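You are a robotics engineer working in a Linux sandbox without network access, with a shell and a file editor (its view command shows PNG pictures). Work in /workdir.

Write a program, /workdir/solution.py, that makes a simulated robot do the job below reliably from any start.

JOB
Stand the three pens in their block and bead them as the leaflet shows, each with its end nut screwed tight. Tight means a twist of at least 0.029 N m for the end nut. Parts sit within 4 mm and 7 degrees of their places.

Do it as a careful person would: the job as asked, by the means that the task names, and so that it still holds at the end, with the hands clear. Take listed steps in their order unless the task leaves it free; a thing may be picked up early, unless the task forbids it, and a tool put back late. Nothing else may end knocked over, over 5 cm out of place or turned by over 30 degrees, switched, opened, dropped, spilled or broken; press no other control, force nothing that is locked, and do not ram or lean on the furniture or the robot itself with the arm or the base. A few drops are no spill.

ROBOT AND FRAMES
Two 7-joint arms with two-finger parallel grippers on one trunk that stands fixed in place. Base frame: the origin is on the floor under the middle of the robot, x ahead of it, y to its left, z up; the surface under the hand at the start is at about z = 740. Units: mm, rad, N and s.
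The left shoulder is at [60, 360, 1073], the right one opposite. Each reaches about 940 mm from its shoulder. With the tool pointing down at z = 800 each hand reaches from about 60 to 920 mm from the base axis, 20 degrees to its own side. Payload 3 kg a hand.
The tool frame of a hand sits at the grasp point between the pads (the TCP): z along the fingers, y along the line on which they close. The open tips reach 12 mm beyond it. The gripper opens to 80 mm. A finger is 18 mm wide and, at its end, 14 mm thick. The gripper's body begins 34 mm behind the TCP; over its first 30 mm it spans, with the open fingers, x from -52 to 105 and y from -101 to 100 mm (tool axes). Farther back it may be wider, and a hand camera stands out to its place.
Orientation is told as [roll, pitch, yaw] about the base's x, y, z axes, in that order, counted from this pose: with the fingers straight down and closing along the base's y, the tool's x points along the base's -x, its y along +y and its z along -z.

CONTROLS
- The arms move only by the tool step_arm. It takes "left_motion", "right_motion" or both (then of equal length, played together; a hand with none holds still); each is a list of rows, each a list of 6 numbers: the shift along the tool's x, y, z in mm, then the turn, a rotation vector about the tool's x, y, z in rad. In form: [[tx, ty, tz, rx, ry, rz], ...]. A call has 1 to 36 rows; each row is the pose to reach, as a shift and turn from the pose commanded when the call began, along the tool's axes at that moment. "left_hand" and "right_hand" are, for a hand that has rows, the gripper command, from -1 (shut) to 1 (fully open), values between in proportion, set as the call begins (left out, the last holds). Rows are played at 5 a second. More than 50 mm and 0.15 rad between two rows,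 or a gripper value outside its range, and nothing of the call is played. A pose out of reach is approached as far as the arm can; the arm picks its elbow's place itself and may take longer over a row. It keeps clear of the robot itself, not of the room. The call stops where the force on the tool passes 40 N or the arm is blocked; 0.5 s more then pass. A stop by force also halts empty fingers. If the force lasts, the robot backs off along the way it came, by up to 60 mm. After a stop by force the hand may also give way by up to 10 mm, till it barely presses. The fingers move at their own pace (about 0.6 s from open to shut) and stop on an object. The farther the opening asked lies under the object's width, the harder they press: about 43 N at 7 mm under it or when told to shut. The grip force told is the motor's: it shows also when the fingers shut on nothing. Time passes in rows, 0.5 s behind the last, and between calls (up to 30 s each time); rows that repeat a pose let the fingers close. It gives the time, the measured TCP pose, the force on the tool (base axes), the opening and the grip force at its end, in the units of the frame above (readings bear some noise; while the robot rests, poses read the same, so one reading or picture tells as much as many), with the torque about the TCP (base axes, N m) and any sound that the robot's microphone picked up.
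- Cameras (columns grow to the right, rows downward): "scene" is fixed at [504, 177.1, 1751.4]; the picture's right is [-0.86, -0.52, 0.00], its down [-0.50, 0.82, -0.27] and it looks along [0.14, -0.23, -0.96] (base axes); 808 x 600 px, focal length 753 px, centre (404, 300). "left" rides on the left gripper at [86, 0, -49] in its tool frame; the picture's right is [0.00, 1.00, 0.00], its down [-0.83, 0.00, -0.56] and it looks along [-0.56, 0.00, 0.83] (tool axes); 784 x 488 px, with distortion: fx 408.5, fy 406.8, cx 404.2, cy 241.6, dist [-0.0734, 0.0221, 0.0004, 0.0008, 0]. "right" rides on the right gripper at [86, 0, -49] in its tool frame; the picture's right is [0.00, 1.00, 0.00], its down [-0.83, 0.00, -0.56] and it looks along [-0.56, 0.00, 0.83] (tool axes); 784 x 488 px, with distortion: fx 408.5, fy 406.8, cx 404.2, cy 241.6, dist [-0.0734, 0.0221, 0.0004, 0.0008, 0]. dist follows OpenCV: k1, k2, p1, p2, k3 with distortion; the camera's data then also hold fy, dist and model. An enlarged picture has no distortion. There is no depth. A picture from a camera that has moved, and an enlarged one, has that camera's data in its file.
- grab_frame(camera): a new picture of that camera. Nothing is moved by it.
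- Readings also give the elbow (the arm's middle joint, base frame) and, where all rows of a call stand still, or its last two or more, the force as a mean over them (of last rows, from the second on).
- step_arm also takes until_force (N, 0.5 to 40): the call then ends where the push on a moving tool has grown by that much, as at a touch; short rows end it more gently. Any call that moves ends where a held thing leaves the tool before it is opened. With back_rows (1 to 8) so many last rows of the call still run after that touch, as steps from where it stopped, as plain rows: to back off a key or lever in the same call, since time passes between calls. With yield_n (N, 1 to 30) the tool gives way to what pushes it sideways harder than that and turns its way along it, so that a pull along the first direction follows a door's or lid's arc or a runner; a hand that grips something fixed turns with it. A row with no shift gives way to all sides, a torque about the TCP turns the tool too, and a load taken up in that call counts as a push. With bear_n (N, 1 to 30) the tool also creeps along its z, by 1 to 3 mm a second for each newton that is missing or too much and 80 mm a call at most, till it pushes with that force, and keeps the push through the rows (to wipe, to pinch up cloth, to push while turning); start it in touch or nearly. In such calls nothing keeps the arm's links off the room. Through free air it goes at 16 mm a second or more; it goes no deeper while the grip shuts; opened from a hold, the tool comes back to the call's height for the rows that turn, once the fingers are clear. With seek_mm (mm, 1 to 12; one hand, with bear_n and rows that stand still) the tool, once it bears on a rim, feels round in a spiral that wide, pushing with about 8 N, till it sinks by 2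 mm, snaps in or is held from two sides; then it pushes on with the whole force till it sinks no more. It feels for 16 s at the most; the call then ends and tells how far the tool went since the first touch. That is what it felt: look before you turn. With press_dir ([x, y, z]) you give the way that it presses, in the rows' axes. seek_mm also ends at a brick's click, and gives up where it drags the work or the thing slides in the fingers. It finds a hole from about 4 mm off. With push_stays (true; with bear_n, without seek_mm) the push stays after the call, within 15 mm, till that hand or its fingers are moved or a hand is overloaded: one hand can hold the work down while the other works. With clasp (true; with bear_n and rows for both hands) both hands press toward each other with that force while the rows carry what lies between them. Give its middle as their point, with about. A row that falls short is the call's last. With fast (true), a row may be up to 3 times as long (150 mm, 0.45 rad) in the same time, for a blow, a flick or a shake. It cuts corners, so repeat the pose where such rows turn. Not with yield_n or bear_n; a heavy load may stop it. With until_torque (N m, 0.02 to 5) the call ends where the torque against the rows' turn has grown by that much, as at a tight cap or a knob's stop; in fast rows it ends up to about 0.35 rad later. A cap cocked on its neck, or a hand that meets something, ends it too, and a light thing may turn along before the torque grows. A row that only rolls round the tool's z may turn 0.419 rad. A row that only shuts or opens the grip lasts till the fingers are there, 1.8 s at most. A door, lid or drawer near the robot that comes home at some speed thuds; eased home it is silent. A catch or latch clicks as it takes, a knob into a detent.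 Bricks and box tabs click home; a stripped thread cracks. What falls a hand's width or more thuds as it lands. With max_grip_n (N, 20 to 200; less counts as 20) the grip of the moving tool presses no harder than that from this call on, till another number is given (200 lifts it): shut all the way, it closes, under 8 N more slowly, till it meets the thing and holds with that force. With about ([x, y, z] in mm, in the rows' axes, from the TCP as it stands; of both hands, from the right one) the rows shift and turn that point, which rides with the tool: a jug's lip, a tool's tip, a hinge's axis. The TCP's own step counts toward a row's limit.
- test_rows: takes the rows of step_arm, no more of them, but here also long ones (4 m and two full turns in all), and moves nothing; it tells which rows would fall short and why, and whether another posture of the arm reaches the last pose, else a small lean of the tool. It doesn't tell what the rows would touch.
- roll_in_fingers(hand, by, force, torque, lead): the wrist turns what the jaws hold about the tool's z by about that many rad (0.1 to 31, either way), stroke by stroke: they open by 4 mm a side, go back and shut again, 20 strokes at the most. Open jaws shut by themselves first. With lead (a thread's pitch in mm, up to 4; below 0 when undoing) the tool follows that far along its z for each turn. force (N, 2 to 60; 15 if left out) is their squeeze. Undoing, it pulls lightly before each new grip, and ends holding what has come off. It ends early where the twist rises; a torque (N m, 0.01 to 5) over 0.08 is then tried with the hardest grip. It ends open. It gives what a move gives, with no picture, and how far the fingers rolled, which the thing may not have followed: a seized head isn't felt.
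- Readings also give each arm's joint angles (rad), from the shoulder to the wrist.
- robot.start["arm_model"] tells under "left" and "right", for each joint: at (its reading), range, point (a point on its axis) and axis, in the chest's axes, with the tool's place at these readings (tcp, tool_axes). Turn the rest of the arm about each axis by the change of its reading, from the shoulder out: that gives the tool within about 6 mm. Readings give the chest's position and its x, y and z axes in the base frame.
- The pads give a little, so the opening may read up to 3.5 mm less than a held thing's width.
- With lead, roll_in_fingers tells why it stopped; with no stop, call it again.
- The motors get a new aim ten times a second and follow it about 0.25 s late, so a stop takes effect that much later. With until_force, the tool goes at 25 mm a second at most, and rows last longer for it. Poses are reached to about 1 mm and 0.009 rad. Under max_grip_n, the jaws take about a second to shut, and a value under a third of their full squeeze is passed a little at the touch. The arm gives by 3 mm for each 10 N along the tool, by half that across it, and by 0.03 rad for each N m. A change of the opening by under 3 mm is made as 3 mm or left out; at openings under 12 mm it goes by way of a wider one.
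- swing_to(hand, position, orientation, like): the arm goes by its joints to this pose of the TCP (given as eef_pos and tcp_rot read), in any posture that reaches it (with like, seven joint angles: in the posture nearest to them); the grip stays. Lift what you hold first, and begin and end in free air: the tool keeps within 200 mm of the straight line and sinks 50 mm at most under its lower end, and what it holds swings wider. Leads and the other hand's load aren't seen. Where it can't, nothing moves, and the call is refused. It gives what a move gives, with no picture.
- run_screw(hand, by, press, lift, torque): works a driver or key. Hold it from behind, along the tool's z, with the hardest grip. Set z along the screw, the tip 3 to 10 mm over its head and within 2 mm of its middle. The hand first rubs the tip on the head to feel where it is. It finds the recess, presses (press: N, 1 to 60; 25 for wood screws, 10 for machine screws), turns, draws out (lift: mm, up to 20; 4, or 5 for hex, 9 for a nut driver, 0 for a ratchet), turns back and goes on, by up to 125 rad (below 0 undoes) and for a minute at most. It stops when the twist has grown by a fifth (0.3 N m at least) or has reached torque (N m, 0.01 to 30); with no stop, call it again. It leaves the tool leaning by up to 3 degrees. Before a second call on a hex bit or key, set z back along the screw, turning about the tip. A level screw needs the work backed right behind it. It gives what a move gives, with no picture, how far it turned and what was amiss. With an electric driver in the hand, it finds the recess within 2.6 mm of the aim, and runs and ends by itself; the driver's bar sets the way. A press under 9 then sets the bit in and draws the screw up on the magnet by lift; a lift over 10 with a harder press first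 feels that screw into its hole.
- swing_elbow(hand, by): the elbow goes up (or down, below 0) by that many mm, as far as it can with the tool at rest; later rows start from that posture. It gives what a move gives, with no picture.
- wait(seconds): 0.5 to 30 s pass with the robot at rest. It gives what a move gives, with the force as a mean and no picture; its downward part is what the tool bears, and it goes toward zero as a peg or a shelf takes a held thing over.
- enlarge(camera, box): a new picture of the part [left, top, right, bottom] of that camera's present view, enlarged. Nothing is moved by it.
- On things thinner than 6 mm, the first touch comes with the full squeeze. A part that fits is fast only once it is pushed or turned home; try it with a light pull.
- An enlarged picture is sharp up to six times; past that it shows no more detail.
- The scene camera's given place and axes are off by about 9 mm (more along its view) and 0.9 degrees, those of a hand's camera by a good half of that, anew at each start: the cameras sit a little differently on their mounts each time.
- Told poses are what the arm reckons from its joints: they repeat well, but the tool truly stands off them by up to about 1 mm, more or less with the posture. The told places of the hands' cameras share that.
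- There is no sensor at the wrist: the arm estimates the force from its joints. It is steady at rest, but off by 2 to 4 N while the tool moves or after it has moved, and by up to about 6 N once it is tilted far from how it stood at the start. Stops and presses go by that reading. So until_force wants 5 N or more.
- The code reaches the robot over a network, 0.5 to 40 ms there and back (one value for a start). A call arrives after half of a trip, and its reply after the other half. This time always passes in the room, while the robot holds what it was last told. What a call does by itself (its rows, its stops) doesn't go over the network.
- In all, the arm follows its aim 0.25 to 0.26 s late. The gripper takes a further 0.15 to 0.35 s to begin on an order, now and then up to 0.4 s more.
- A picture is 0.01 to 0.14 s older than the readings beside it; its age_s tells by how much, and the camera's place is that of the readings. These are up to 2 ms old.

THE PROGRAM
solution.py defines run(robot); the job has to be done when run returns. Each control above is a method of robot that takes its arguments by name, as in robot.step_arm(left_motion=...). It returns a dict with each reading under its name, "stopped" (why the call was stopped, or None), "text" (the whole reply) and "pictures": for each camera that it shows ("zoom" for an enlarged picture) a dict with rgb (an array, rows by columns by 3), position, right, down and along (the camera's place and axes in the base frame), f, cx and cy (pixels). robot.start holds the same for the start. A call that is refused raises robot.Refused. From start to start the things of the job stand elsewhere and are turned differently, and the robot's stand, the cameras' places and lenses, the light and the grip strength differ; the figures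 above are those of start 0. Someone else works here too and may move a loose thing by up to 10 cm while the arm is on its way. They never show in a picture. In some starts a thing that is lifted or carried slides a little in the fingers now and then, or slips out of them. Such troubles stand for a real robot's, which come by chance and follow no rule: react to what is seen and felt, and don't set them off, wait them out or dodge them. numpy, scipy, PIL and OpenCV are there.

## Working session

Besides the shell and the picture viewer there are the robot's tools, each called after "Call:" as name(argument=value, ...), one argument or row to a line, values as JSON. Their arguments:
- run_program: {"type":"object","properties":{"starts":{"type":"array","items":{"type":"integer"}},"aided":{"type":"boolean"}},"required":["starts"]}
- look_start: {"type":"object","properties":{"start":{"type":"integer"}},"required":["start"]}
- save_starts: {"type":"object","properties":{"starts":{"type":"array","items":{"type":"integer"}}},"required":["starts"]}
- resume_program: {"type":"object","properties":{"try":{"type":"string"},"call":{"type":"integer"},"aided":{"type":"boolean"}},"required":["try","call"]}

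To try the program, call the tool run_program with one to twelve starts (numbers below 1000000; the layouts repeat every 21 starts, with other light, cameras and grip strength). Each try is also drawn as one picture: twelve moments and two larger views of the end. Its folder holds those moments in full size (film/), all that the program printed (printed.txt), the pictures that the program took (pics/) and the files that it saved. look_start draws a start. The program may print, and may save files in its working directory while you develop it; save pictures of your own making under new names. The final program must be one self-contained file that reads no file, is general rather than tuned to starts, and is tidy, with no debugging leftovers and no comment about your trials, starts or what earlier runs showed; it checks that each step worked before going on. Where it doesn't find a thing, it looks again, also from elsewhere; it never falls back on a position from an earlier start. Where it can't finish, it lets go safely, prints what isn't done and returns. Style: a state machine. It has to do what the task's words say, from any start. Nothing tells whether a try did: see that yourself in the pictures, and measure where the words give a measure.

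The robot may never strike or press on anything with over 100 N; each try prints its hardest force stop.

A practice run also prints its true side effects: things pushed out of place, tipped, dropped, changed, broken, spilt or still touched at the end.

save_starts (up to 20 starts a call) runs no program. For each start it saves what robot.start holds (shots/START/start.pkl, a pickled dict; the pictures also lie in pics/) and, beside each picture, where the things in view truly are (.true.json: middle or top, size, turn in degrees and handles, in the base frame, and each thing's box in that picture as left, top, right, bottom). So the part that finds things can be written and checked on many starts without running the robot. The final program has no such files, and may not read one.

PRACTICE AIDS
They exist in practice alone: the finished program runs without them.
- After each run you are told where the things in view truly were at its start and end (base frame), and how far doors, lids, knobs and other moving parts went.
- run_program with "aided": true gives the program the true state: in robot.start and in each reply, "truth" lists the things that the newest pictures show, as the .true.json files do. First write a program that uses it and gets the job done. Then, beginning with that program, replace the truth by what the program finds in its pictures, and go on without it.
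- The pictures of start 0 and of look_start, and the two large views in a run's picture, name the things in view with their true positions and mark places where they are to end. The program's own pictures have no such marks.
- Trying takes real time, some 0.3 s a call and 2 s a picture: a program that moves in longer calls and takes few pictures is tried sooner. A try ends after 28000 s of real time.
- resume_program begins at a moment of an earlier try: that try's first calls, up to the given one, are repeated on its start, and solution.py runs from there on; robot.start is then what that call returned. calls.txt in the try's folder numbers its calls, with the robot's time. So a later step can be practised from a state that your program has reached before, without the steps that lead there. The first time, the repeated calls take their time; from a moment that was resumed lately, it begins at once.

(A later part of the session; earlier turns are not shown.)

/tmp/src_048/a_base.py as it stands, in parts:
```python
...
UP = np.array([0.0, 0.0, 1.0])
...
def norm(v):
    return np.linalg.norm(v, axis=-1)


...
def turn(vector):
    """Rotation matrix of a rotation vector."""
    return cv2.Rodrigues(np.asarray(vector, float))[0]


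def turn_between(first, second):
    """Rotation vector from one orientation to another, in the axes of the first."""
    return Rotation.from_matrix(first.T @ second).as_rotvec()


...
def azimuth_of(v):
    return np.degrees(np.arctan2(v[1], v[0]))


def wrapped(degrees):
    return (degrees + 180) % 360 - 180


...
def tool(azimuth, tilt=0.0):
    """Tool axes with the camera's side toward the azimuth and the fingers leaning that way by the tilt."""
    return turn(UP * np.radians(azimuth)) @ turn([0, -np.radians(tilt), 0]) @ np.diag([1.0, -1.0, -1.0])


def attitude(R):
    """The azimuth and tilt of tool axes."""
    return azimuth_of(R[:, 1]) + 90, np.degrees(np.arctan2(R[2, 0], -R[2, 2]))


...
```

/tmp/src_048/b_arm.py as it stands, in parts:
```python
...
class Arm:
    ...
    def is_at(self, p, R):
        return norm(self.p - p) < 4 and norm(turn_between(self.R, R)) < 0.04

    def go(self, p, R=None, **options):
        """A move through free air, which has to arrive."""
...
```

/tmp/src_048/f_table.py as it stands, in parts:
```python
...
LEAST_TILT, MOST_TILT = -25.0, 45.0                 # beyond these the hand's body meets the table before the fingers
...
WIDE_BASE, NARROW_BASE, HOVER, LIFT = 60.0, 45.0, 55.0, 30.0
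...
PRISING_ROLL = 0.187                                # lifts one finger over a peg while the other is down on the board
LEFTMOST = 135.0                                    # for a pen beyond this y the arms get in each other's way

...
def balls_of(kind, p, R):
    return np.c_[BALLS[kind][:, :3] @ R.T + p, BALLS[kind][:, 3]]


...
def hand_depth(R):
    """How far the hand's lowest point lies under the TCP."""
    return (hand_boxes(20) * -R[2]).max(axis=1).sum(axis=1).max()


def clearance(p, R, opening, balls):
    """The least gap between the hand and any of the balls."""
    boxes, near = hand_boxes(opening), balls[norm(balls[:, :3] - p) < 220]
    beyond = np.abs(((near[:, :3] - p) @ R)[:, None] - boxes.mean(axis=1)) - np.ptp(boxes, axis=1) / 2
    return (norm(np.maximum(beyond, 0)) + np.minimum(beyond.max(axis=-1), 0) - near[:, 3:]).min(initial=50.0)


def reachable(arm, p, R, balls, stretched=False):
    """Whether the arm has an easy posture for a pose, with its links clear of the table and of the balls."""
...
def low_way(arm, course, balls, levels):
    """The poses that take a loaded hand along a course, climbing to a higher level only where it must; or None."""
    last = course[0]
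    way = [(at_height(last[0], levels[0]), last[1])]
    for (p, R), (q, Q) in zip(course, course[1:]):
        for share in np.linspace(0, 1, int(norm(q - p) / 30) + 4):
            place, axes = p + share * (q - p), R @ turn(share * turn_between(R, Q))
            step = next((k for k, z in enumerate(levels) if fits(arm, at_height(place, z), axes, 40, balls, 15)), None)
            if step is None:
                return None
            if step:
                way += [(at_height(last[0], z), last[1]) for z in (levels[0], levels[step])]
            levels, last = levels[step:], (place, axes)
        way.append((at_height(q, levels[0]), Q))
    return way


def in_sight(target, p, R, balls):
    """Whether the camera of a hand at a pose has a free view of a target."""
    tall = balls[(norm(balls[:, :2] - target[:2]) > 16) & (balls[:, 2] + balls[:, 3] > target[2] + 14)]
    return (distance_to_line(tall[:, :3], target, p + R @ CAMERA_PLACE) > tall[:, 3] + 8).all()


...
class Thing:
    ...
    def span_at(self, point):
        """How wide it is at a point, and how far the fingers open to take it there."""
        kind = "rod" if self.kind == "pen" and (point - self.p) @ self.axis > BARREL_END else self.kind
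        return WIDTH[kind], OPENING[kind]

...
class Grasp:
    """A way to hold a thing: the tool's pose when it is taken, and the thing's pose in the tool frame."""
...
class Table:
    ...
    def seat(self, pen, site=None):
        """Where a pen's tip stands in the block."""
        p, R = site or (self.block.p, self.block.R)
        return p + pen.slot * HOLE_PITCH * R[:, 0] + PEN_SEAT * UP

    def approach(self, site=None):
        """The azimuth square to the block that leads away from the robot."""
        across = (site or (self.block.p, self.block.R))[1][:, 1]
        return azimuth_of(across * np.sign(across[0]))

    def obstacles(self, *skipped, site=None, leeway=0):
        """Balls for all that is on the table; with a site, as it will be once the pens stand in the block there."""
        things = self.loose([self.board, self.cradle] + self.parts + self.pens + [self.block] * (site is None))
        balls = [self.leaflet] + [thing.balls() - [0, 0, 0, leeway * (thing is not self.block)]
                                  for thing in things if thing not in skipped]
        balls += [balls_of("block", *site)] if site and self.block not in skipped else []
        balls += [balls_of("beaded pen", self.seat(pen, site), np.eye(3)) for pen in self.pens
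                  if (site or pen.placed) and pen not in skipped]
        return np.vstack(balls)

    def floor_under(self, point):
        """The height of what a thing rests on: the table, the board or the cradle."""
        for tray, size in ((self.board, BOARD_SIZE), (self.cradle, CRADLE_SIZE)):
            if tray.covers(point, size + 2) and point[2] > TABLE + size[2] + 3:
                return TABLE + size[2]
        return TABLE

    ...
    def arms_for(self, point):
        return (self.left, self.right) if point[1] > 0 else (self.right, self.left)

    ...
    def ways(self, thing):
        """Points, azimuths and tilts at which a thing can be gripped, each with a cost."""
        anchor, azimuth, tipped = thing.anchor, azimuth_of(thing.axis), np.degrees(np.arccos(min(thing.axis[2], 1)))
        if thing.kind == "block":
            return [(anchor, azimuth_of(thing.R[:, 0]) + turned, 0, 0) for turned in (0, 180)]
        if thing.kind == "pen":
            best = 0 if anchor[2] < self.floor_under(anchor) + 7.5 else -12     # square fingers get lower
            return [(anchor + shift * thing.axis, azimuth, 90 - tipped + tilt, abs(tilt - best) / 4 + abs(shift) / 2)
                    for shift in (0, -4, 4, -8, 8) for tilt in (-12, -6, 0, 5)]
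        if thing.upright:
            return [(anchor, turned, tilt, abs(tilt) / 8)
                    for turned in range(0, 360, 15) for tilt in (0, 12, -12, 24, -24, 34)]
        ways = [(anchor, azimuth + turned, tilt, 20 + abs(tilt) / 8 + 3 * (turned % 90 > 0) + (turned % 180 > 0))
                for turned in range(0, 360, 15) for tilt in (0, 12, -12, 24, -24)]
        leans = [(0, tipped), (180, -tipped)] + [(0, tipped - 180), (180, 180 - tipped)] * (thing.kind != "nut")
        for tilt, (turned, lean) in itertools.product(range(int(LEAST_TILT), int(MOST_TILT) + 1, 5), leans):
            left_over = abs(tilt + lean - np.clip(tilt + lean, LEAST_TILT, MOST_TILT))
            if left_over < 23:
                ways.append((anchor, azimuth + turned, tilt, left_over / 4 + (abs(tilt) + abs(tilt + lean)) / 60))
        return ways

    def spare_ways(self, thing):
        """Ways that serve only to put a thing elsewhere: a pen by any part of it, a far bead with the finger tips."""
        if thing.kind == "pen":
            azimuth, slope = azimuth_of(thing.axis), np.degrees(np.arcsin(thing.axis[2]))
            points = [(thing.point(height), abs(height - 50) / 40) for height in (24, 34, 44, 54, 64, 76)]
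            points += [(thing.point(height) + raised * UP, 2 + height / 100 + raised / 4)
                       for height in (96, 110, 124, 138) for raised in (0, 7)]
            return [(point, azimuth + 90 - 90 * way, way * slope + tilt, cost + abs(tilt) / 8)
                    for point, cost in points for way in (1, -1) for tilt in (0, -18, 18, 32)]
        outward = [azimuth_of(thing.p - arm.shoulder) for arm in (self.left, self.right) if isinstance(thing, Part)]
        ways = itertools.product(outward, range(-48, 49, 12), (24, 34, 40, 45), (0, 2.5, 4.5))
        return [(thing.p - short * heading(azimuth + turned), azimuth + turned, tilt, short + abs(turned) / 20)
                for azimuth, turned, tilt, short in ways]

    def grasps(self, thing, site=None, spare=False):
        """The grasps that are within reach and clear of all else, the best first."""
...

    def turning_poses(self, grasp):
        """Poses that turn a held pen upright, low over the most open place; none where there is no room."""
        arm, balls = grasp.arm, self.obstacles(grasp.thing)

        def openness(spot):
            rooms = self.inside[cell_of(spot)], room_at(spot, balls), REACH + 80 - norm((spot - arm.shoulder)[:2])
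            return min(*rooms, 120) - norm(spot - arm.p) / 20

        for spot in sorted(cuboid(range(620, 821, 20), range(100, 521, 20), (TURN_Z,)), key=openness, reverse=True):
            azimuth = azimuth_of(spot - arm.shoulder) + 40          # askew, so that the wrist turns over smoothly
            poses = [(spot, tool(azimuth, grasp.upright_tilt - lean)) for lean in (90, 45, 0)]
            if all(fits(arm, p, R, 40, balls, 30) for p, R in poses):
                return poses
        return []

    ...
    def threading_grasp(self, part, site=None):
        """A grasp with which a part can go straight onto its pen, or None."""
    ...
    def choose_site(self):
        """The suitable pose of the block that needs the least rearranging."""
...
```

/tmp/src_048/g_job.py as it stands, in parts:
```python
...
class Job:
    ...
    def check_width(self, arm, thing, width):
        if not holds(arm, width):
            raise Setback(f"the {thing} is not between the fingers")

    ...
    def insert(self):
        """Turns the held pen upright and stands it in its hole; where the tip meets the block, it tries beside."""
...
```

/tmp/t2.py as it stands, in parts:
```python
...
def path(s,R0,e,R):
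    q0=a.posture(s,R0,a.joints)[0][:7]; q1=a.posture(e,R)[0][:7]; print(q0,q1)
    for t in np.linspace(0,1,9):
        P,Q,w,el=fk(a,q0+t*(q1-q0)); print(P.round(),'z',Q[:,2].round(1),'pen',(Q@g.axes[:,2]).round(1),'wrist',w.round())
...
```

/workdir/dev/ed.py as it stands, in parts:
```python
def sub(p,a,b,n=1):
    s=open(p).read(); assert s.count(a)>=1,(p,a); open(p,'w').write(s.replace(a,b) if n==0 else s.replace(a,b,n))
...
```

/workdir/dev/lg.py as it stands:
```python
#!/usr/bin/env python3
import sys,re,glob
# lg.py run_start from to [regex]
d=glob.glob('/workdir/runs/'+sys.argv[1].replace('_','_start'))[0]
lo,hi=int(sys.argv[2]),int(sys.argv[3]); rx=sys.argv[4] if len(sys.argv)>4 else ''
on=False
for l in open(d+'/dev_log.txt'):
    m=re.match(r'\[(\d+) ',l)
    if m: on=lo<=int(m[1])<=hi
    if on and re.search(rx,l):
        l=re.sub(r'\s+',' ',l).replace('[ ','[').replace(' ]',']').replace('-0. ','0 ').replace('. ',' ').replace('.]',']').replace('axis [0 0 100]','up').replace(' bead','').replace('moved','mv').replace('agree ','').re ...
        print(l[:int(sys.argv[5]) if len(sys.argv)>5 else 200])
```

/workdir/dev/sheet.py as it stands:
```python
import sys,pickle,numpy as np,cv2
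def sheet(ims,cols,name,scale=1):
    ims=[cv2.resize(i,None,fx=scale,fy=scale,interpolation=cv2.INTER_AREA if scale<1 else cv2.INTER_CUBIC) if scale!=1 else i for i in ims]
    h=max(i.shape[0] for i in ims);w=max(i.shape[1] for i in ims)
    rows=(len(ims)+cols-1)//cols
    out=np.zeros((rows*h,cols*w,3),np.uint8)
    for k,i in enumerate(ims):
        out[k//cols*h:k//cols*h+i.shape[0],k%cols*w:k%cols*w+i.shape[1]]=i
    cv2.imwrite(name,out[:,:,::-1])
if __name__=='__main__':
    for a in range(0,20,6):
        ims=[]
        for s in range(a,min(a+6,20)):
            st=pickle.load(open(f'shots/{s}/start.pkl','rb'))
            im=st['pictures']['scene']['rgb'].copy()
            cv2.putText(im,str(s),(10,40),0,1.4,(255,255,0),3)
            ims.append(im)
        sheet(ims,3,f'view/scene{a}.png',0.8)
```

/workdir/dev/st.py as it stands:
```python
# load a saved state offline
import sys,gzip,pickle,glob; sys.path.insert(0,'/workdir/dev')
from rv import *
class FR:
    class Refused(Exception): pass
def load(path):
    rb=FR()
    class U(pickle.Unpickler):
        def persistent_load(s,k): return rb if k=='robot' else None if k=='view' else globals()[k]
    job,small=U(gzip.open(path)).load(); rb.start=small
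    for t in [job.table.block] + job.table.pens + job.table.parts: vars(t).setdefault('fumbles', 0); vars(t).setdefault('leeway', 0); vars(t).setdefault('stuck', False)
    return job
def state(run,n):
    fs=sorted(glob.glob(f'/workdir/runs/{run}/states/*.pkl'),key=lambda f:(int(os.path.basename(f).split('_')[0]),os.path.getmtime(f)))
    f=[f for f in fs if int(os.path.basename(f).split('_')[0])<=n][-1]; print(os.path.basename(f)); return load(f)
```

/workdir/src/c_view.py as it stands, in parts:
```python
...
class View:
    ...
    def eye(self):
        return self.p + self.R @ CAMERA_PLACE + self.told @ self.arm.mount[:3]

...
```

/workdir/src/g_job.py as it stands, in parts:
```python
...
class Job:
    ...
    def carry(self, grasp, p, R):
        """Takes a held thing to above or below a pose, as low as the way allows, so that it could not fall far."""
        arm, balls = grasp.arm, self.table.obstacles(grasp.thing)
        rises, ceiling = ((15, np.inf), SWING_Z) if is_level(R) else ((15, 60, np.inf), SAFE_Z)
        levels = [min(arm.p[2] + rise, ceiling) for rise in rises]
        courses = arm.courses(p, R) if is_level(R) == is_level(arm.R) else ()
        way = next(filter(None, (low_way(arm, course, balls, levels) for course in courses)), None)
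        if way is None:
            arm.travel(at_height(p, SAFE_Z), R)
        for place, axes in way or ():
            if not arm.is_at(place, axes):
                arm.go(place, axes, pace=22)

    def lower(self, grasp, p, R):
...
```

Call:
resume_program(
  try="runs/048_start107",
  call=351,
  aided=true,
)

```text
start 107: the program ran to its end; ended at 477 s after 0 calls; force stops 0; side effects: bp teal pen is still touched; picture: runs/049_start107/film.png
truly, at the start (base frame, mm): pen block middle [740.0, 60.0, 763.0], turned -90.0 degrees; pink pen middle [715.0, 352.0, 759.0], turned -85.0 degrees; white round bead middle [616.0, -182.0, 750.0], turned -64.0 degrees; red diamond bead middle [640.0, -121.0, 750.0], turned -36.0 degrees; yellow round bead middle [842.0, -3.0, 750.0], turned -24.0 degrees; teal pen middle [720.0, 301.0, 759.0], turned -85.0 degrees; blue barrel bead middle [788.0, -376.0, 750.0], turned -138.0 degrees; white diamond bead middle [827.0, -74.0, 750.0], turned 94.0 degrees; green round bead middle [660.0, -35.0, 750.0], turned 77.0 degrees; black pen middle [712.0, 402.0, 759.0], turned -85.0 degrees; orange round bead middle [832.0, -399.0, 750.0], turned 154.0 degrees; purple barrel bead middle [601.0, -21.0, 750.0], turned -171.0 degrees; pink diamond bead middle [706.0, -240.0, 758.0], turned -88.0 degrees; end nut middle [756.0, -238.0, 756.0], turned -88.0 degrees; end nut middle [754.0, -190.0, 756.0], turned -88.0 degrees; end nut middle [800.0, -269.0, 754.0], turned -89.0 degrees
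truly, at the end (base frame, mm): pen block middle [683.0, 38.0, 763.0], turned -82.0 degrees; pink pen middle [715.0, 352.0, 759.0], turned -85.0 degrees; white round bead middle [616.0, -182.0, 750.0], turned -64.0 degrees; red diamond bead middle [640.0, -121.0, 750.0], turned -36.0 degrees; yellow round bead middle [645.0, -299.0, 750.0], turned -24.0 degrees; teal pen middle [781.0, 502.0, 900.0], turned -29.0 degrees; blue barrel bead middle [788.0, -376.0, 750.0], turned -138.0 degrees; white diamond bead middle [827.0, -74.0, 750.0], turned 94.0 degrees; green round bead middle [624.0, -240.0, 750.0], turned 77.0 degrees; black pen middle [693.0, -31.0, 822.0], turned -93.0 degrees; orange round bead middle [832.0, -399.0, 750.0], turned 154.0 degrees; purple barrel bead middle [601.0, -21.0, 750.0], turned -171.0 degrees; pink diamond bead middle [706.0, -240.0, 758.0], turned -88.0 degrees; end nut middle [756.0, -238.0, 756.0], turned -88.0 degrees; end nut middle [754.0, -190.0, 756.0], turned -88.0 degrees; end nut middle [722.0, -359.0, 748.0], turned -88.0 degrees
width 9.8 [779.8 499.9 884.2] (np.float64(51.0176388647971), np.float64(77.46419132677326))
time: 476.9
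left_eef_pos: [779.8, 499.9, 884.2]
left_tcp_rot: [-0.007, 1.352, -2.258]
left_ft_force: [0.6, 2.8, -0.6]
left_torque: [0.0, 0.32, -0.12]
left_gripper_width: 9.8
left_grip_force: 40.6
left_joint angles: [0.136, 0.728, -0.213, 1.772, -1.983, 0.878, -0.534]
left_elbow: [329.9, 340.9, 1255.1]
right_eef_pos: [480.8, -480.2, 1049.7]
right_tcp_rot: [0.003, 0.002, 0.0]
right_ft_force: [-0.1, -0.7, 0.9]
right_torque: [-0.04, -0.09, 0.11]
right_gripper_width: 30.0
right_grip_force: 0.0
right_joint angles: [-0.22, -0.305, -0.058, 2.457, -0.017, 0.991, -0.265]
right_elbow: [43.0, -360.9, 1399.0]
left joints allow a turn about the tool's z of: [3.142, -2.618]
chest position: [0.1, 0.1, 1073.0]
chest axes: [[1.0, 0.0, -0.0001], [0.0, 1.0, -0.0001], [0.0001, 0.0001, 1.0]]
```

```bash
cd /workdir && cut -c1-200 runs/048_start105/printed.txt | head -24 | uniq; python3 dev/lg.py 048_105 180 1000 '^\[\d+ \d+s\] (fetch|insert|SETB|  STOP|  off|  NOTE|  SOUND|  block)|loc.*2.*pen block' 170 | head -70
```

```text
Setback in insert: the left arm did not get to [700. 440. 870.]: stopped in row 2 (left hand): the held thing left the tool; the commanded pose is now the measured one
The pink pen stands.
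Setback in insert: the left arm did not get to [700. 440. 806.]: stopped in row 12 (left hand): the held thing left the tool; the commanded pose is now the measured one
Setback in insert: the left arm was stopped in its swing: stopped (left hand): the held thing left the tool; the commanded pose is now the measured one
The teal pen stands.
The black pen stands.
Setback in thread: the white round bead does not go onto the rod
The white round bead is on the pink pen.
The blue barrel bead is on the teal pen.
The orange round bead is on the black pen.
The red diamond bead is on the pink pen.
Setback in fetch: the white diamond bead is not where it was
The white diamond bead is on the teal pen.
The purple barrel bead is on the black pen.
The yellow round bead is on the pink pen.
Setback in choose: there is no way to take hold of the next thing
Not done: the pink pen lacks its steel nut; the teal pen lacks its green round bead, steel nut; the black pen lacks its pink diamond bead, steel nut
[185 238s] fetch steel nut right [833.9 -342.2 764.2] [268.2 -25] off [1.9 0 8.5] 
[206 267s] STOP step_arm stopped in row 5 (right hand): until_force [685.4 -379.4 756.5] 
[214 280s] fetch pen block left [709.4 69.8 776] [199.7 0] off [0 0 36] 
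[236 312s] loc 2 [660.4 38.1 763.1] mv [0.2 0.3 -0.1] up 0.96 | pen block err [0.4 0.1 0.1] t 0 
[236 312s] fetch pink pen left [711.3 244.3 761.6] [6.4 -12.1] off [-55.6 0 13.5] 
[248 331s] insert pink pen left [712.5 244.3 761.6] [6.6 -12] off [-55.1 -0.3 13.1] 
[251 336s] STOP step_arm stopped in row 2 (left hand): the held thing left the tool; the commanded pose is now the measured one [700.1 440.8 844.6] 
[251 336s] SETBACK the left arm did not get to [700 440 870]: stopped in row 2 (left hand): the held thing left the tool; the commanded pose is now the measured one 
[278 372s] loc 2 [660.5 38.3 763.1] mv [-1.5 2.3 -0.1] up 0.96 | pen block err [0.5 0.3 0.1] t 0 
[302 405s] fetch white diamond right [591.3 -60.9 755.1] [210 -12] off [0.5 0 4.9] 
[326 438s] fetch pink pen left [734.6 477 753.8] [48.1 -2.1] off [-56.8 0 9.1] 
[340 459s] insert pink pen left [733.7 475.4 754.4] [48.2 -2.1] off [-55.1 0 6.5] 
[349 474s] block 0.83 
[355 479s] STOP step_arm stopped in row 3 (left hand): until_force [664.3 -32.1 841.8] 
[361 484s] STOP step_arm stopped in row 8 (left hand): until_force [663 -32 825.5] 
[369 492s] loc 2 [661 38.2 763.2] mv [0.5 -0.1 0.1] up 0.84 | pen block err [0 0.2 0.2] t 0 
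[369 492s] fetch teal pen left [713.3 193.2 761.5] [6.4 -11.3] off [-55.5 0 14.1] 
[381 509s] insert teal pen left [717.8 193.8 761.7] [6.6 -11] off [-54.9 -0.2 13.3] 
[383 512s] STOP step_arm stopped in row 12 (left hand): the held thing left the tool; the commanded pose is now the measured one [700.8 436.2 806.6] 
[383 512s] SOUND heard: thud 
[383 512s] SETBACK the left arm did not get to [700 440 806]: stopped in row 12 (left hand): the held thing left the tool; the commanded pose is now the measured one 
[410 549s] loc 2 [662 38 762.9] mv [0 0 -0.3] up 0.90 | pen block err [1 0 -0.1] t 0 
[434 582s] fetch teal pen left [713.4 412.3 753.7] [40.2 -1.1] off [-56.9 0 8.8] 
[446 601s] insert teal pen left [715.8 414.7 753.8] [40.2 -1.2] off [-55.8 0 6.8] 
[450 606s] STOP swing_to stopped (left hand): the held thing left the tool; the commanded pose is now the measured one [480.6 -480.5 1049.4] 
[450 606s] SOUND heard: thud 
[450 606s] SETBACK the left arm was stopped in its swing: stopped (left hand): the held thing left the tool; the commanded pose is now the measured one 
[475 640s] loc 2 [661.9 37.8 762.9] mv [-0.1 -0.2 -0.3] up 0.91 | pen block err [0.9 -0.2 -0.1] t 0 
[499 672s] fetch teal pen left [704.6 464.1 753.5] [51.7 -0] off [-57 0 7.7] 
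[512 694s] insert teal pen left [705 463.7 753.2] [51.8 -0.3] off [-55.3 -0.2 7.2] 
[521 708s] block 0.68 
[527 713s] STOP step_arm stopped in row 7 (left hand): until_force [653.9 36.9 826] 
[535 721s] loc 2 [661.5 37.7 763.3] mv [-0.5 -0.1 0.3] up 0.80 | pen block err [-0.5 -0.3 0.3] t 0 
[535 721s] fetch black pen left [706.1 294 761.5] [6.4 -11.3] off [-55.5 0 14] 
[547 738s] insert black pen left [707.1 294.2 761.4] [6.3 -11.1] off [-55.5 0 13.3] 
[556 752s] block 0.62 
[568 763s] loc 2 [661.8 37.6 762.9] mv [0.3 -0.1 -0.3] up 0.76 | pen block err [-0.2 -0.4 -0.1] t 0 
[568 763s] fetch white round right [741 -402 753.5] [180 0] off [0 0 3.3] 
[596 800s] STOP step_arm stopped in row 4 (right hand): until_force [673.5 -29.6 910.2] 
[608 810s] STOP step_arm stopped in row 6 (right hand): until_force [675.3 -29.7 901.3] 
[621 821s] STOP step_arm stopped in row 5 (right hand): until_force [672.8 -31 901.4] 
[623 823s] SETBACK the white round does not go onto the rod 
[655 868s] loc 2 [662.6 37.5 763.2] mv [-1.4 -0.5 -0] up 0.80 | pen block err [0.6 -0.5 0.2] t 0 
[683 902s] fetch white round right [740.5 -400 753.5] [180 0] off [0 0 3.2] 
[711 937s] fetch blue barrel right [642.4 -337.2 753.5] [165 0] off [0 0 3.5] 
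[737 969s] fetch orange round right [911.3 -250.2 756.5] [30 34] off [-1.7 0 5.6] 
[767 1009s] fetch red diamond right [597.2 -186.5 753.5] [195 0] off [0 0 3.4] 
[794 1040s] fetch white diamond right [664.4 -180.6 753.5] [225 0] off [0 0 3.1] 
[797 1044s] SETBACK the white diamond is not where it was 
[821 1076s] loc 2 [662.6 37.5 763] mv [0.6 -0.5 -0.2] up 0.82 | pen block err [0.6 -0.5 -0] t 0 
[849 1111s] fetch white diamond right [586.2 -161.6 753.5] [195 0] off [0 0 3.1] 
[878 1144s] fetch purple barrel right [769.9 -59.7 755.1] [120 12] off [-0.5 0 4.7] 
[908 1180s] fetch yellow round right [656.7 -128 753.5] [270 0] off [0 0 3.2] 
[935 1208s] SETBACK there is no way to take hold of the next thing 
[958 1243s] loc 2 [662.6 37.4 763] mv [0.6 -0.6 -0.2] up 0.83 | pen block err [0.6 -0.6 0] t 0 
[978 1265s] SETBACK there is no way to take hold of the next thing 
[999 1295s] loc 2 [662.7 37.7 762.8] mv [0.7 -0.3 -0.4] up 0.82 | pen block err [0.7 -0.3 -0.2] t 0 
```

```bash
cd /workdir && cat > /tmp/t1.py <<'E'
import sys; sys.path.insert(0,'dev')
from st import *
for n in (185,236,302,369,568,737,878,935,978):
    job=state('048_start105',n); T=job.table
    g=[p for p in T.parts if p.colour=='green'][0]
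    site=T.site or T.choose_site()
    if any(p.placed for p in T.pens): site=(T.block.p,T.block.R)
    gr=T.threading_grasp(g,site)
    gs=list(T.grasps(g,site))
    print(n,g.p,g.axis,site[0],round(azimuth_of(site[1][:,0]),1),'rel',(g.p-site[0])@site[1],len(gs),[(x.arm.side,np.round(attitude(x.R)), round(clearance(x.p,x.R,x.opening,T.obstacles(g,site=site)),1)) for x in gs[:3]], gr is not None)
E
python3 /tmp/t1.py 2>&1 | grep -v pkl$
```

```text
185 [719.92 -38.94 750.37] [-0.  0.  1.] [660.  38. 740.] 98.0 rel [-84.53 -48.63  10.37] 1 [('right', array([-30., -24.]), np.float64(2.4))] True
236 [719.92 -38.94 750.37] [-0.  0.  1.] [660.37  38.15 739.87] 97.9 rel [-84.54 -48.38  10.5 ] 1 [('right', array([-30., -24.]), np.float64(2.2))] True
302 [719.92 -38.94 750.37] [-0.  0.  1.] [660.51  38.32 739.94] 97.9 rel [-84.72 -48.18  10.43] 1 [('right', array([-30., -24.]), np.float64(2.1))] True
369 [719.92 -38.94 750.37] [-0.  0.  1.] [660.99  38.2  740.05] 98.8 rel [-85.27 -46.39  10.32] 1 [('right', array([-30., -24.]), np.float64(0.9))] True
568 [719.92 -38.94 750.37] [-0.  0.  1.] [661.83  37.65 739.73] 99.0 rel [-84.75 -45.36  10.64] 0 [] False
737 [719.92 -38.94 750.37] [-0.  0.  1.] [662.6   37.53 739.96] 98.8 rel [-84.3  -45.01  10.41] 0 [] False
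878 [719.92 -38.94 750.37] [-0.  0.  1.] [662.59  37.51 739.77] 98.9 rel [-84.36 -44.88  10.6 ] 0 [] False
935 [719.92 -38.94 750.37] [-0.  0.  1.] [662.59  37.51 739.77] 98.9 rel [-84.36 -44.88  10.6 ] 0 [] False
978 [719.92 -38.94 750.37] [-0.  0.  1.] [662.57  37.43 739.83] 98.9 rel [-84.31 -44.87  10.54] 0 [] False
```

```bash
cd /workdir && python3 dev/lg.py 048_105 568 712 '^\[(5[6-9]|6[0-2]|68|69|7)' 175 | grep -v 'rec ' | head -60; python3 dev/rv.py 048_start105 3 0.55 590:3 604:3
```

```text
[568 763s] fit 2 [661.8 37.6 739.7] mv [0.3 -0.1 -0.3] az 99.0 share 0.79 
[568 763s] loc 2 [661.8 37.6 762.9] mv [0.3 -0.1 -0.3] up 0.76 | pen block err [-0.2 -0.4 -0.1] t 0 
[568 763s] loc 2 [650.2 106.7 841.7] mv [-0.9 -0.1 0.4] axis [0.3 0.1 100] 0.79 | black pen err [-0.8 -0.3 19.7] t 0 
[568 763s] choose 
[568 763s] fetch white round right [741 -402 753.5] [180 0] off [0 0 3.3] 
[576 779s] loc 1 [740.6 -401.9 750.3] mv [-0.4 0.2 0] up 0.90 | white round err [-0.4 1.1 0.3] t 0 
[581 785s] grip 20.0 
[581 785s] lift 
[582 785s] loc 1 [740.6 -400.9 750.2] mv [0 -0.1 -0] axis [-1.6 0 100] 0.77 | white round err [-0.4 1.1 0.2] t 0 
[584 787s] loc 1 [740.3 -401.3 779.8] mv [0 0 0] axis [-1.5 0 100] 0.70 | white round err [0.3 0.7 -0.2] t 0 
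[584 787s] thread white round right [740.8 -400.8 754.3] [180 0.1] off [0.2 0 4] 
[591 796s] loc 2 [672.9 -30.4 842] mv [-0.1 1 0.8] axis [0.2 0.2 100] 0.81 | pink pen err [-0.1 0.6 20] t 0 
[592 796s] loc 1 [655.9 9.9 933.1] mv [0 0 0.7] axis [-4.8 0.6 99.9] 0.50 | white round err [-1.1 0.9 0.1] t 13 
[596 800s] STOP step_arm stopped in row 4 (right hand): until_force [673.5 -29.6 910.2] 
[603 805s] loc 2 [673.3 -30 840.6] mv [0.3 1.3 -0.7] axis [0.1 0.2 100] 0.81 | pink pen err [0.3 1 18.6] t 0 
[604 805s] loc 1 [657.5 11.9 932.7] mv [0 0 0.7] axis [1.9 3.6 99.9] 0.51 | white round err [-0.5 0.9 -0.3] t 13 
[608 810s] STOP step_arm stopped in row 6 (right hand): until_force [675.3 -29.7 901.3] 
[615 815s] loc 2 [672.6 -30.7 841.9] mv [-0.3 0.8 0.7] axis [0 0.1 100] 0.80 | pink pen err [-0.4 1.3 19.9] t 0 
[616 815s] loc 1 [657.6 11.1 933.6] mv [0 0 0.8] axis [-5.1 2.3 99.8] 0.49 | white round err [-0.4 1.1 0.6] t 13 
[621 821s] STOP step_arm stopped in row 5 (right hand): until_force [672.8 -31 901.4] 
[623 823s] SETBACK the white round does not go onto the rod 
[623 823s] recover 
[683 902s] loc 2 [740.5 -400 750.3] mv [-0.3 0 0.5] up 0.92 | white round err [0.5 1 0.3] t 0 
[683 902s] choose 
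[683 902s] fetch white round right [740.5 -400 753.5] [180 0] off [0 0 3.2] 
[688 913s] loc 1 [740.5 -400 750.3] mv [0 0 0.1] up 0.92 | white round err [0.5 1 0.3] t 0 
[691 917s] grip 20.0 
[691 917s] lift 
[692 917s] loc 1 [740.5 -400 750.1] mv [0 -0.1 -0.2] axis [-1.4 0 100] 0.75 | white round err [0.5 1 0.1] t 0 
[694 919s] loc 1 [740.1 -400.2 779.8] mv [0 -0.1 0] axis [-1.3 0 100] 0.68 | white round err [0.1 0.8 -0.2] t 0 
[694 919s] thread white round right [740.4 -399.9 753.7] [180 0.4] off [-0.1 0 3.4] 
[701 927s] loc 2 [673 -30.5 841.2] mv [-0.4 1.2 -0.3] axis [0.1 0 100] 0.82 | pink pen err [0 1.5 19.2] t 0 
[702 927s] loc 1 [656 10.7 933.8] mv [0.1 0 -0] axis [-0.7 -0.8 100] 0.80 | white round err [-1 1.7 -0.2] t 0 
[711 937s] loc 1 [672.3 -31.7 840.7] mv [-0.9 -0.6 1] axis [-0.1 1 100] 0.80 | white round err [-0.7 0.3 0.7] t 0 
[711 937s] choose 
[711 937s] fetch blue barrel right [642.4 -337.2 753.5] [165 0] off [0 0 3.5] 
```

```bash
cd /workdir && cat src/a_base.py; cat dev/mc.py; cat dev/dead.py; cat /tmp/mc_before.txt | cut -c1-150 | head -30
```

```text
"""Stands three pens in their block, beads them as the leaflet shows and screws their end nuts tight.

Lengths are in mm in the robot's base frame. Azimuths and tilts are in degrees, other angles in rad.
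"""
import copy
import itertools

import cv2
import numpy as np
from scipy.spatial.transform import Rotation

UP = np.array([0.0, 0.0, 1.0])
TABLE = 740.0


class Setback(Exception):
    """A step did not work out; the state machine looks again and retries."""


class OutOfSight(Setback):
    """No hand can bring its camera to look at a place."""


# ---------------------------------------------------------------------------------------------- geometry

def norm(v):
    return np.linalg.norm(v, axis=-1)


def unit(v):
    return v / norm(v)[..., None]


def turn(vector):
    """Rotation matrix of a rotation vector."""
    return cv2.Rodrigues(np.asarray(vector, float))[0]


def turn_between(first, second):
    """Rotation vector from one orientation to another, in the axes of the first."""
    return Rotation.from_matrix(first.T @ second).as_rotvec()


def heading(azimuth):
    return np.array([np.cos(np.radians(azimuth)), np.sin(np.radians(azimuth)), 0.0])


def azimuth_of(v):
    return np.degrees(np.arctan2(v[1], v[0]))


def wrapped(degrees):
    return (degrees + 180) % 360 - 180


def at_height(point, z):
    return np.array([point[0], point[1], z])


def tool(azimuth, tilt=0.0):
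    """Tool axes with the camera's side toward the azimuth and the fingers leaning that way by the tilt."""
    return turn(UP * np.radians(azimuth)) @ turn([0, -np.radians(tilt), 0]) @ np.diag([1.0, -1.0, -1.0])


def attitude(R):
    """The azimuth and tilt of tool axes."""
    return azimuth_of(R[:, 1]) + 90, np.degrees(np.arctan2(R[2, 0], -R[2, 2]))


def is_level(R):
    """Whether tool axes have the fingers nearer to level than to pointing down."""
    return R[2, 2] > -0.5


def distance_to_line(points, start, end):
    """Distances from points to a stretch of line."""
    share = np.clip((points - start) @ (end - start) / (norm(end - start) ** 2 + 1e-9), 0, 1)
    return norm(points - start - share[..., None] * (end - start))


def spin(axis, angles):
    """Stack of rotation matrices about the y (1) or z (2) axis."""
    i, j = (axis + 1) % 3, (axis + 2) % 3
    out = np.zeros((len(angles), 3, 3))
    out[:, axis, axis] = 1
    out[:, i, i] = out[:, j, j] = np.cos(angles)
    out[:, j, i], out[:, i, j] = np.sin(angles), -np.sin(angles)
    return out

# offline planner test from saved first-choose states, with noise and disturbances
import os; os.environ['OMP_NUM_THREADS']=os.environ['OPENBLAS_NUM_THREADS']='1'
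import sys,time; sys.path.insert(0,'/workdir/dev')
from st import *
cv2.setNumThreads(1)
first={}
for d in sorted(glob.glob('/workdir/runs/0*_start*')):
    fs=sorted(glob.glob(d+'/states/*_choose.pkl'),key=lambda f:int(os.path.basename(f).split('_')[0]))
    if fs and int(os.path.basename(fs[0]).split('_')[0])<260 and int(os.path.basename(d)[:3])>=25: first[int(d.split('start')[1])%21]=fs[0]
def disturb(T,th,rng):
    for _ in range(200):
        p=th.p+rng.uniform(30,100)*heading(rng.uniform(0,360)); p[2]+=0
        if T.inside[cell_of(p)]<15 or p[0]>920: continue
        if gap_on_table(np.r_[p,11][None],T.obstacles(th))>2:
            p[2]=TABLE+(HALF_HEIGHT[th.kind] if th.upright else WIDTH[th.kind]/2); th.p=p; th.R=turn(UP*rng.uniform(-1,1))@th.R; return
def sim(l,seed):
    rng=np.random.default_rng(seed*100+l); J=load(first[l]); T=J.table; out=[]; t0=time.time(); worst=0
    for t in T.parts+T.pens+[T.block]: t.p=t.p+np.r_[rng.normal(0,0.4,2),0]*(seed>0)
    hit=rng.integers(0,14) if seed else -1
    try:
        for n in range(45):
            t1=time.time(); st=J.choose(); worst=max(worst,time.time()-t1)
            if st.__name__!='fetch': break
            g=J.grasp; th=g.thing; az,tilt=attitude(g.R); pur=J.purpose.__name__
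            if pur=='insert':
                g.arm.p=g.p; tp=T.turning_poses(g); out.append('T%s/%.0f'%(tp[0][0][:2].astype(int),min(T.inside[cell_of(tp[0][0])],gap_on_table(np.r_[tp[0][0],0][None],T.obstacles(th)))) if tp else 'NOTURN')
            if n>=hit>=0 and isinstance(th,Part): hit=-1; disturb(T,th,rng); out.append('DIST %s>%s'%(str(th)[:8],th.p[:2].round())); continue
            th.moves+=1
            if isinstance(th,Part) and seed: g.axes=turn([0,rng.normal(0,0.04),0])@g.axes
            if pur=='thread' and T.threading_azimuth(g) is None: pur='set_down'
            if pur=='set_down':
                pose=T.setting_down(g)
                if pose is None: out.append('NOROOM '+str(th)); continue
                p,R=pose; th.p,th.R=p+R@g.offset,R@g.axes; res=np.degrees(np.arccos(min(abs(th.axis[2]),1)))
                if th.kind=='block': th.p[2]=740; out.append('BLOCK>%s/%.0f'%(th.p[:2].round(),T.approach()))
                else:
                    out.append('mv:%s.%s.%.0f'%(str(th)[:8].replace(' ','_'),g.arm.side[0],res))
                    tw=th.settled(th.p,th.R,res<26); th.p,th.R=tw.p,tw.R
                    if th.kind!='nut' and th.axis[2]<0: th.R=pointing(-th.axis)
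            else:
                th.placed=True
                if th.kind=='pen': th.p,th.R=T.seat(th),np.eye(3)
        else: out.append('ENDLESS')
    except Setback as e: out.append('SETBACK '+str(e))
    bad=any(k in ' '.join(out) for k in('SETBACK','ENDLESS','NOROOM'))
    lee=max(t.leeway for t in T.parts+T.pens)
    print('BAD' if bad else 'ok ',l,seed,' '.join(out),'lee',lee,'%.0fs worst %.0fs'%(time.time()-t0,worst),flush=True)
if __name__=='__main__':
    seeds=[int(s) for s in sys.argv[1].split(',')]
    for seed in seeds:
        for l in (map(int,sys.argv[2:]) if sys.argv[2:] else sorted(first)): sim(l,seed)
import os; os.environ['OMP_NUM_THREADS']=os.environ['OPENBLAS_NUM_THREADS']='1'
import sys; sys.path.insert(0,'/workdir/dev')
from st import *
J=load('/workdir/runs/034_start78/states/817_choose.pkl'); T=J.table
x0,y0,az=map(float,sys.argv[1:4]); T.block.p=np.array([x0,y0,740]); T.block.R=turn(UP*np.radians(az-90)); T.site=(T.block.p,T.block.R)
nut=T.loose(T.parts)[0]; T.board.p=T.board.p+[0,-150,0]; T.loose(T.parts)[1].p=None
print(J.left.limits)
for x in range(880,545,-15):
    row=''
    for y in range(int(y0)+240,int(y0)-250,-15):
        nut.p=np.array([x,y,746.5])
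        if T.block.covers(nut.p,BLOCK_SIZE+13): row+='B'; continue
        g=next(T.grasps(nut),None)
        row+='.' if g else '#'
    print(x,row)
ok  0 0 mv:steel_nu.r.20 mv:green_ro.r.0 BLOCK>[648.  50.]/16 T[700 440]/121 T[700 440]/121 T[700 440]/121 lee 0 22s worst 2s
ok  1 0  lee 0 0s worst 0s
ok  2 0 mv:green_ro.r.0 mv:steel_nu.r.90 mv:steel_nu.r.20 BLOCK>[684.  38.]/8 mv:yellow_r.r.0 T[780 500]/92 T[780 500]/92 T[780 500]/92 lee 0 28s wors
ok  3 0 mv:green_ro.l.0 mv:steel_nu.r.90 mv:steel_nu.r.20 BLOCK>[612.   2.]/8 T[680 480]/120 T[680 220]/122 T[660 420]/120 lee 0 23s worst 2s
ok  4 0 mv:steel_nu.r.90 mv:steel_nu.r.20 mv:steel_nu.r.90 mv:steel_nu.r.20 BLOCK>[648. -46.]/-0 T[680 260]/92 T[680 260]/92 T[680 260]/92 lee 0 28s w
ok  5 0 mv:steel_nu.r.90 mv:steel_nu.r.20 mv:yellow_r.l.0 BLOCK>[648.  50.]/8 T[740 480]/120 T[740 480]/120 T[740 480]/120 lee 0 25s worst 2s
ok  6 0 mv:red_diam.l.0 mv:white_di.r.0 mv:yellow_r.r.0 BLOCK>[648.  26.]/8 T[740 480]/117 T[740 480]/117 T[740 480]/117 lee 0 23s worst 2s
ok  7 0 mv:red_diam.r.0 mv:yellow_r.l.0 mv:steel_nu.r.90 mv:steel_nu.r.20 mv:white_di.l.0 BLOCK>[636.  50.]/-8 T[760 240]/106 T[760 240]/106 T[760 240
ok  8 0 mv:steel_nu.r.90 mv:steel_nu.r.20 BLOCK>[624.  26.]/-8 T[640 280]/96 T[640 280]/96 T[640 280]/96 lee 0 21s worst 3s
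ok  9 0 mv:red_diam.r.0 mv:yellow_r.l.0 mv:steel_nu.r.20 mv:steel_nu.r.90 mv:steel_nu.r.20 BLOCK>[696.  38.]/16 mv:green_ro.l.0 T[760 500]/100 T[760 5
ok  10 0 mv:white_ro.r.0 mv:red_diam.l.0 mv:steel_nu.r.90 mv:steel_nu.r.20 BLOCK>[612.  50.]/8 T[640 520]/80 T[760 140]/82 T[640 520]/80 lee 0 24s wor
ok  11 0 BLOCK>[648.  26.]/8 T[680 380]/122 T[660 360]/120 T[680 380]/122 lee 0 17s worst 2s
ok  12 0 mv:yellow_r.r.0 mv:steel_nu.r.20 BLOCK>[672.  38.]/8 mv:white_ro.r.0 mv:purple_b.l.0 T[640 500]/98 T[640 500]/98 T[640 500]/98 lee 0 24s wors
ok  13 0 mv:white_di.r.0 BLOCK>[660. -82.]/22 mv:green_ro.r.73 mv:green_ro.r.13 T[720 340]/125 T[720 340]/125 T[720 340]/125 lee 0 27s worst 4s
ok  14 0 mv:blue_bar.r.20 mv:red_diam.r.0 BLOCK>[660.  50.]/8 T[740 440]/121 T[740 440]/121 T[740 440]/121 lee 0 20s worst 2s
ok  15 0 mv:white_di.l.0 mv:green_ro.l.0 mv:steel_nu.r.90 mv:steel_nu.r.20 BLOCK>[684.  38.]/8 mv:red_diam.r.0 T[720 520]/80 T[700 520]/80 mv:purple_b
ok  16 0 BLOCK>[636.  50.]/-8 T[660 380]/120 T[660 380]/120 T[680 420]/123 lee 0 16s worst 2s
ok  17 0 mv:red_diam.l.0 mv:green_ro.l.0 mv:steel_nu.r.90 mv:steel_nu.r.20 BLOCK>[660.  50.]/8 mv:yellow_r.l.0 T[660 440]/120 T[660 440]/120 T[660 440
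ok  18 0 mv:yellow_r.l.0 mv:steel_nu.r.90 mv:steel_nu.r.20 BLOCK>[624.  50.]/-8 T[740 240]/115 T[740 240]/115 T[740 240]/115 lee 0 27s worst 3s
ok  19 0 mv:white_ro.r.21 mv:white_di.l.0 BLOCK>[624.  26.]/8 T[640 500]/100 T[740 160]/98 T[640 500]/100 lee 0 19s worst 2s
ok  20 0 mv:red_diam.r.0 mv:pink_dia.r.52 mv:pink_dia.r.0 BLOCK>[648.  50.]/8 T[660 460]/120 T[660 460]/120 T[680 480]/120 lee 0 24s worst 2s
```

```bash
cd /workdir && cat > /tmp/e1.py <<'E'
import sys; sys.path.insert(0,'dev')
from ed import *
sub(F,'''LEFTMOST = 135.0 ''','''DRIFT = 5.0                                         # how far the block may creep while the pens go in
LEFTMOST = 135.0 ''')
sub(F,'''    def obstacles(self, *skipped, site=None, leeway=0):''','''    def obstacles(self, *skipped, site=None, leeway=0, drift=0):''')
sub(F,'''        balls += [balls_of("block", *site)] if site and self.block not in skipped else []
        balls += [balls_of("beaded pen", self.seat(pen, site), np.eye(3)) for pen in self.pens
                  if (site or pen.placed) and pen not in skipped]
        return np.vstack(balls)
''','''        stand = [balls_of("block", *site)] if site and self.block not in skipped else []
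        stand += [balls_of("beaded pen", self.seat(pen, site), np.eye(3)) for pen in self.pens
                  if (site or pen.placed) and pen not in skipped]
        return np.vstack(balls + [piece + [0, 0, 0, drift] for piece in stand])
''')
between(F,'''    def spare_ways(self, thing):''','''        if thing.kind == "pen":
            azimuth, slope''','''    def spare_ways(self, thing):
        """Ways that serve only to put a thing elsewhere: a pen by any part of it; with the finger tips, a bead or nut
        that is far away or close beside the block."""
''')
between(F,'''        outward = [azimuth_of(thing.p - arm.shoulder)''','''    def turning_poses''','''        ways = [(azimuth_of(thing.p - arm.shoulder) + turned, tilt, short, abs(turned) / 20)
                for arm in (self.left, self.right) for turned in range(-48, 49, 12)
                for tilt in (24, 34, 40, 45) for short in (0, 2.5, 4.5)]
        ways += [(self.approach() + turned, LEAST_TILT, short, 1)
                 for turned in (0, 90, 180, 270) for short in (0, 2.5, 4.5, 6.5)]
        return [(thing.p - np.sign(tilt) * short * heading(azimuth), azimuth, tilt, short + cost)
                for azimuth, tilt, short, cost in ways if isinstance(thing, Part)]

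    def grasps(self, thing, site=None, spare=False):
        """The grasps that are within reach and clear of all else, also on the way down, the best first."""
        around, found = self.obstacles(thing.real, site=site, leeway=thing.leeway, drift=DRIFT * bool(site)), []
        for anchor, azimuth, tilt, cost in self.spare_ways(thing) if spare else self.ways(thing):
            R, floor, (width, opening) = tool(azimuth, tilt), self.floor_under(anchor), thing.span_at(anchor)
            lift = max(floor + 1.5 + hand_depth(R) - anchor[2], 0)
            p = anchor + lift * (UP - np.tan(np.radians(tilt / 2)) * heading(azimuth))
            between = np.abs((around[:, :3] - p) @ R[:, 1]) + around[:, 3] < width / 2
            between &= norm(around[:, :3] - anchor) <= 25
            balls = around[(around[:, 2] + around[:, 3] > floor + 0.5) & ~between]
            gap = clearance(p, R, opening, balls)
            if gap > 0.5 and lift < 11:
                cost += 12 / min(gap, 12) + 6 * (not in_sight(anchor, p + HOVER * UP, R, balls))
                for rank, arm in enumerate(self.arms_for(anchor) if spare or thing.kind != "pen" else [self.left]):
                    twist = abs(wrapped(azimuth - azimuth_of(anchor - arm.shoulder) - 180))
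                    found.append((cost + rank / 2 + twist / 180, Grasp(arm, thing, p, R), balls))
        for _, grasp, balls in sorted(found, key=lambda item: item[0]):
            if (all(reachable(grasp.arm, grasp.p + z * UP, grasp.R, balls, spare and not z) for z in (0, 170))
                    and all(clearance(grasp.p + z * UP, grasp.R, grasp.opening, balls) > 0 for z in range(5, 100, 5))):
                yield grasp

''')
sub(A,'''def heading(azimuth):''','''def poses_between(first, second, count):
    """So many poses, evenly spaced from one pose to another."""
    (p, R), (q, Q) = first, second
    return [(p + share * (q - p), R @ turn(share * turn_between(R, Q))) for share in np.linspace(0, 1, count)]


def heading(azimuth):''')
sub(F,'''        for share in np.linspace(0, 1, int(norm(q - p) / 30) + 4):
            place, axes = p + share * (q - p), R @ turn(share * turn_between(R, Q))
''','''        for place, axes in poses_between((p, R), (q, Q), int(norm(q - p) / 30) + 4):
''')
sub(G,'''        for place, axes in way or ():
            if not arm.is_at(place, axes):
                arm.go(place, axes, pace=22)
''','''        stride = 60 if grasp.thing.kind == "pen" else np.inf        # a pen that slides may be left hanging by its rod
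        for goal in way or ():
            for place, axes in poses_between((arm.p, arm.R), goal, int(norm(goal[0] - arm.p) / stride) + 2):
                self.check_width(arm, grasp.thing, grasp.width)
                if not arm.is_at(place, axes):
                    arm.go(place, axes, pace=22)
''')
E
cat dev/ed.py; python3 /tmp/e1.py && sed -n '/def spare_ways/,/def turning_poses/p' src/f_table.py | head -24
```

```text
def sub(p,a,b,n=1):
    s=open(p).read(); assert s.count(a)>=1,(p,a); open(p,'w').write(s.replace(a,b) if n==0 else s.replace(a,b,n))
def between(p,start,end,new):
    s=open(p).read(); a=s.index(start); b=s.index(end,a+1) if end else len(s); open(p,'w').write(s[:a]+new+s[b:])
A,B,C,D,E,F,G=['/workdir/src/'+n+'.py' for n in 'a_base b_arm c_view d_shapes e_survey f_table g_job'.split()]; Z='/workdir/dev/z_dev.py'
    def spare_ways(self, thing):
        """Ways that serve only to put a thing elsewhere: a pen by any part of it; with the finger tips, a bead or nut
        that is far away or close beside the block."""
        if thing.kind == "pen":
            azimuth, slope = azimuth_of(thing.axis), np.degrees(np.arcsin(thing.axis[2]))
            points = [(thing.point(height), abs(height - 50) / 40) for height in (24, 34, 44, 54, 64, 76)]
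            points += [(thing.point(height) + raised * UP, 2 + height / 100 + raised / 4)
                       for height in (96, 110, 124, 138) for raised in (0, 7)]
            return [(point, azimuth + 90 - 90 * way, way * slope + tilt, cost + abs(tilt) / 8)
                    for point, cost in points for way in (1, -1) for tilt in (0, -18, 18, 32)]
        ways = [(azimuth_of(thing.p - arm.shoulder) + turned, tilt, short, abs(turned) / 20)
                for arm in (self.left, self.right) for turned in range(-48, 49, 12)
                for tilt in (24, 34, 40, 45) for short in (0, 2.5, 4.5)]
        ways += [(self.approach() + turned, LEAST_TILT, short, 1)
                 for turned in (0, 90, 180, 270) for short in (0, 2.5, 4.5, 6.5)]
        return [(thing.p - np.sign(tilt) * short * heading(azimuth), azimuth, tilt, short + cost)
                for azimuth, tilt, short, cost in ways if isinstance(thing, Part)]

    def grasps(self, thing, site=None, spare=False):
        """The grasps that are within reach and clear of all else, also on the way down, the best first."""
        around, found = self.obstacles(thing.real, site=site, leeway=thing.leeway, drift=DRIFT * bool(site)), []
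        for anchor, azimuth, tilt, cost in self.spare_ways(thing) if spare else self.ways(thing):
            R, floor, (width, opening) = tool(azimuth, tilt), self.floor_under(anchor), thing.span_at(anchor)
            lift = max(floor + 1.5 + hand_depth(R) - anchor[2], 0)
```

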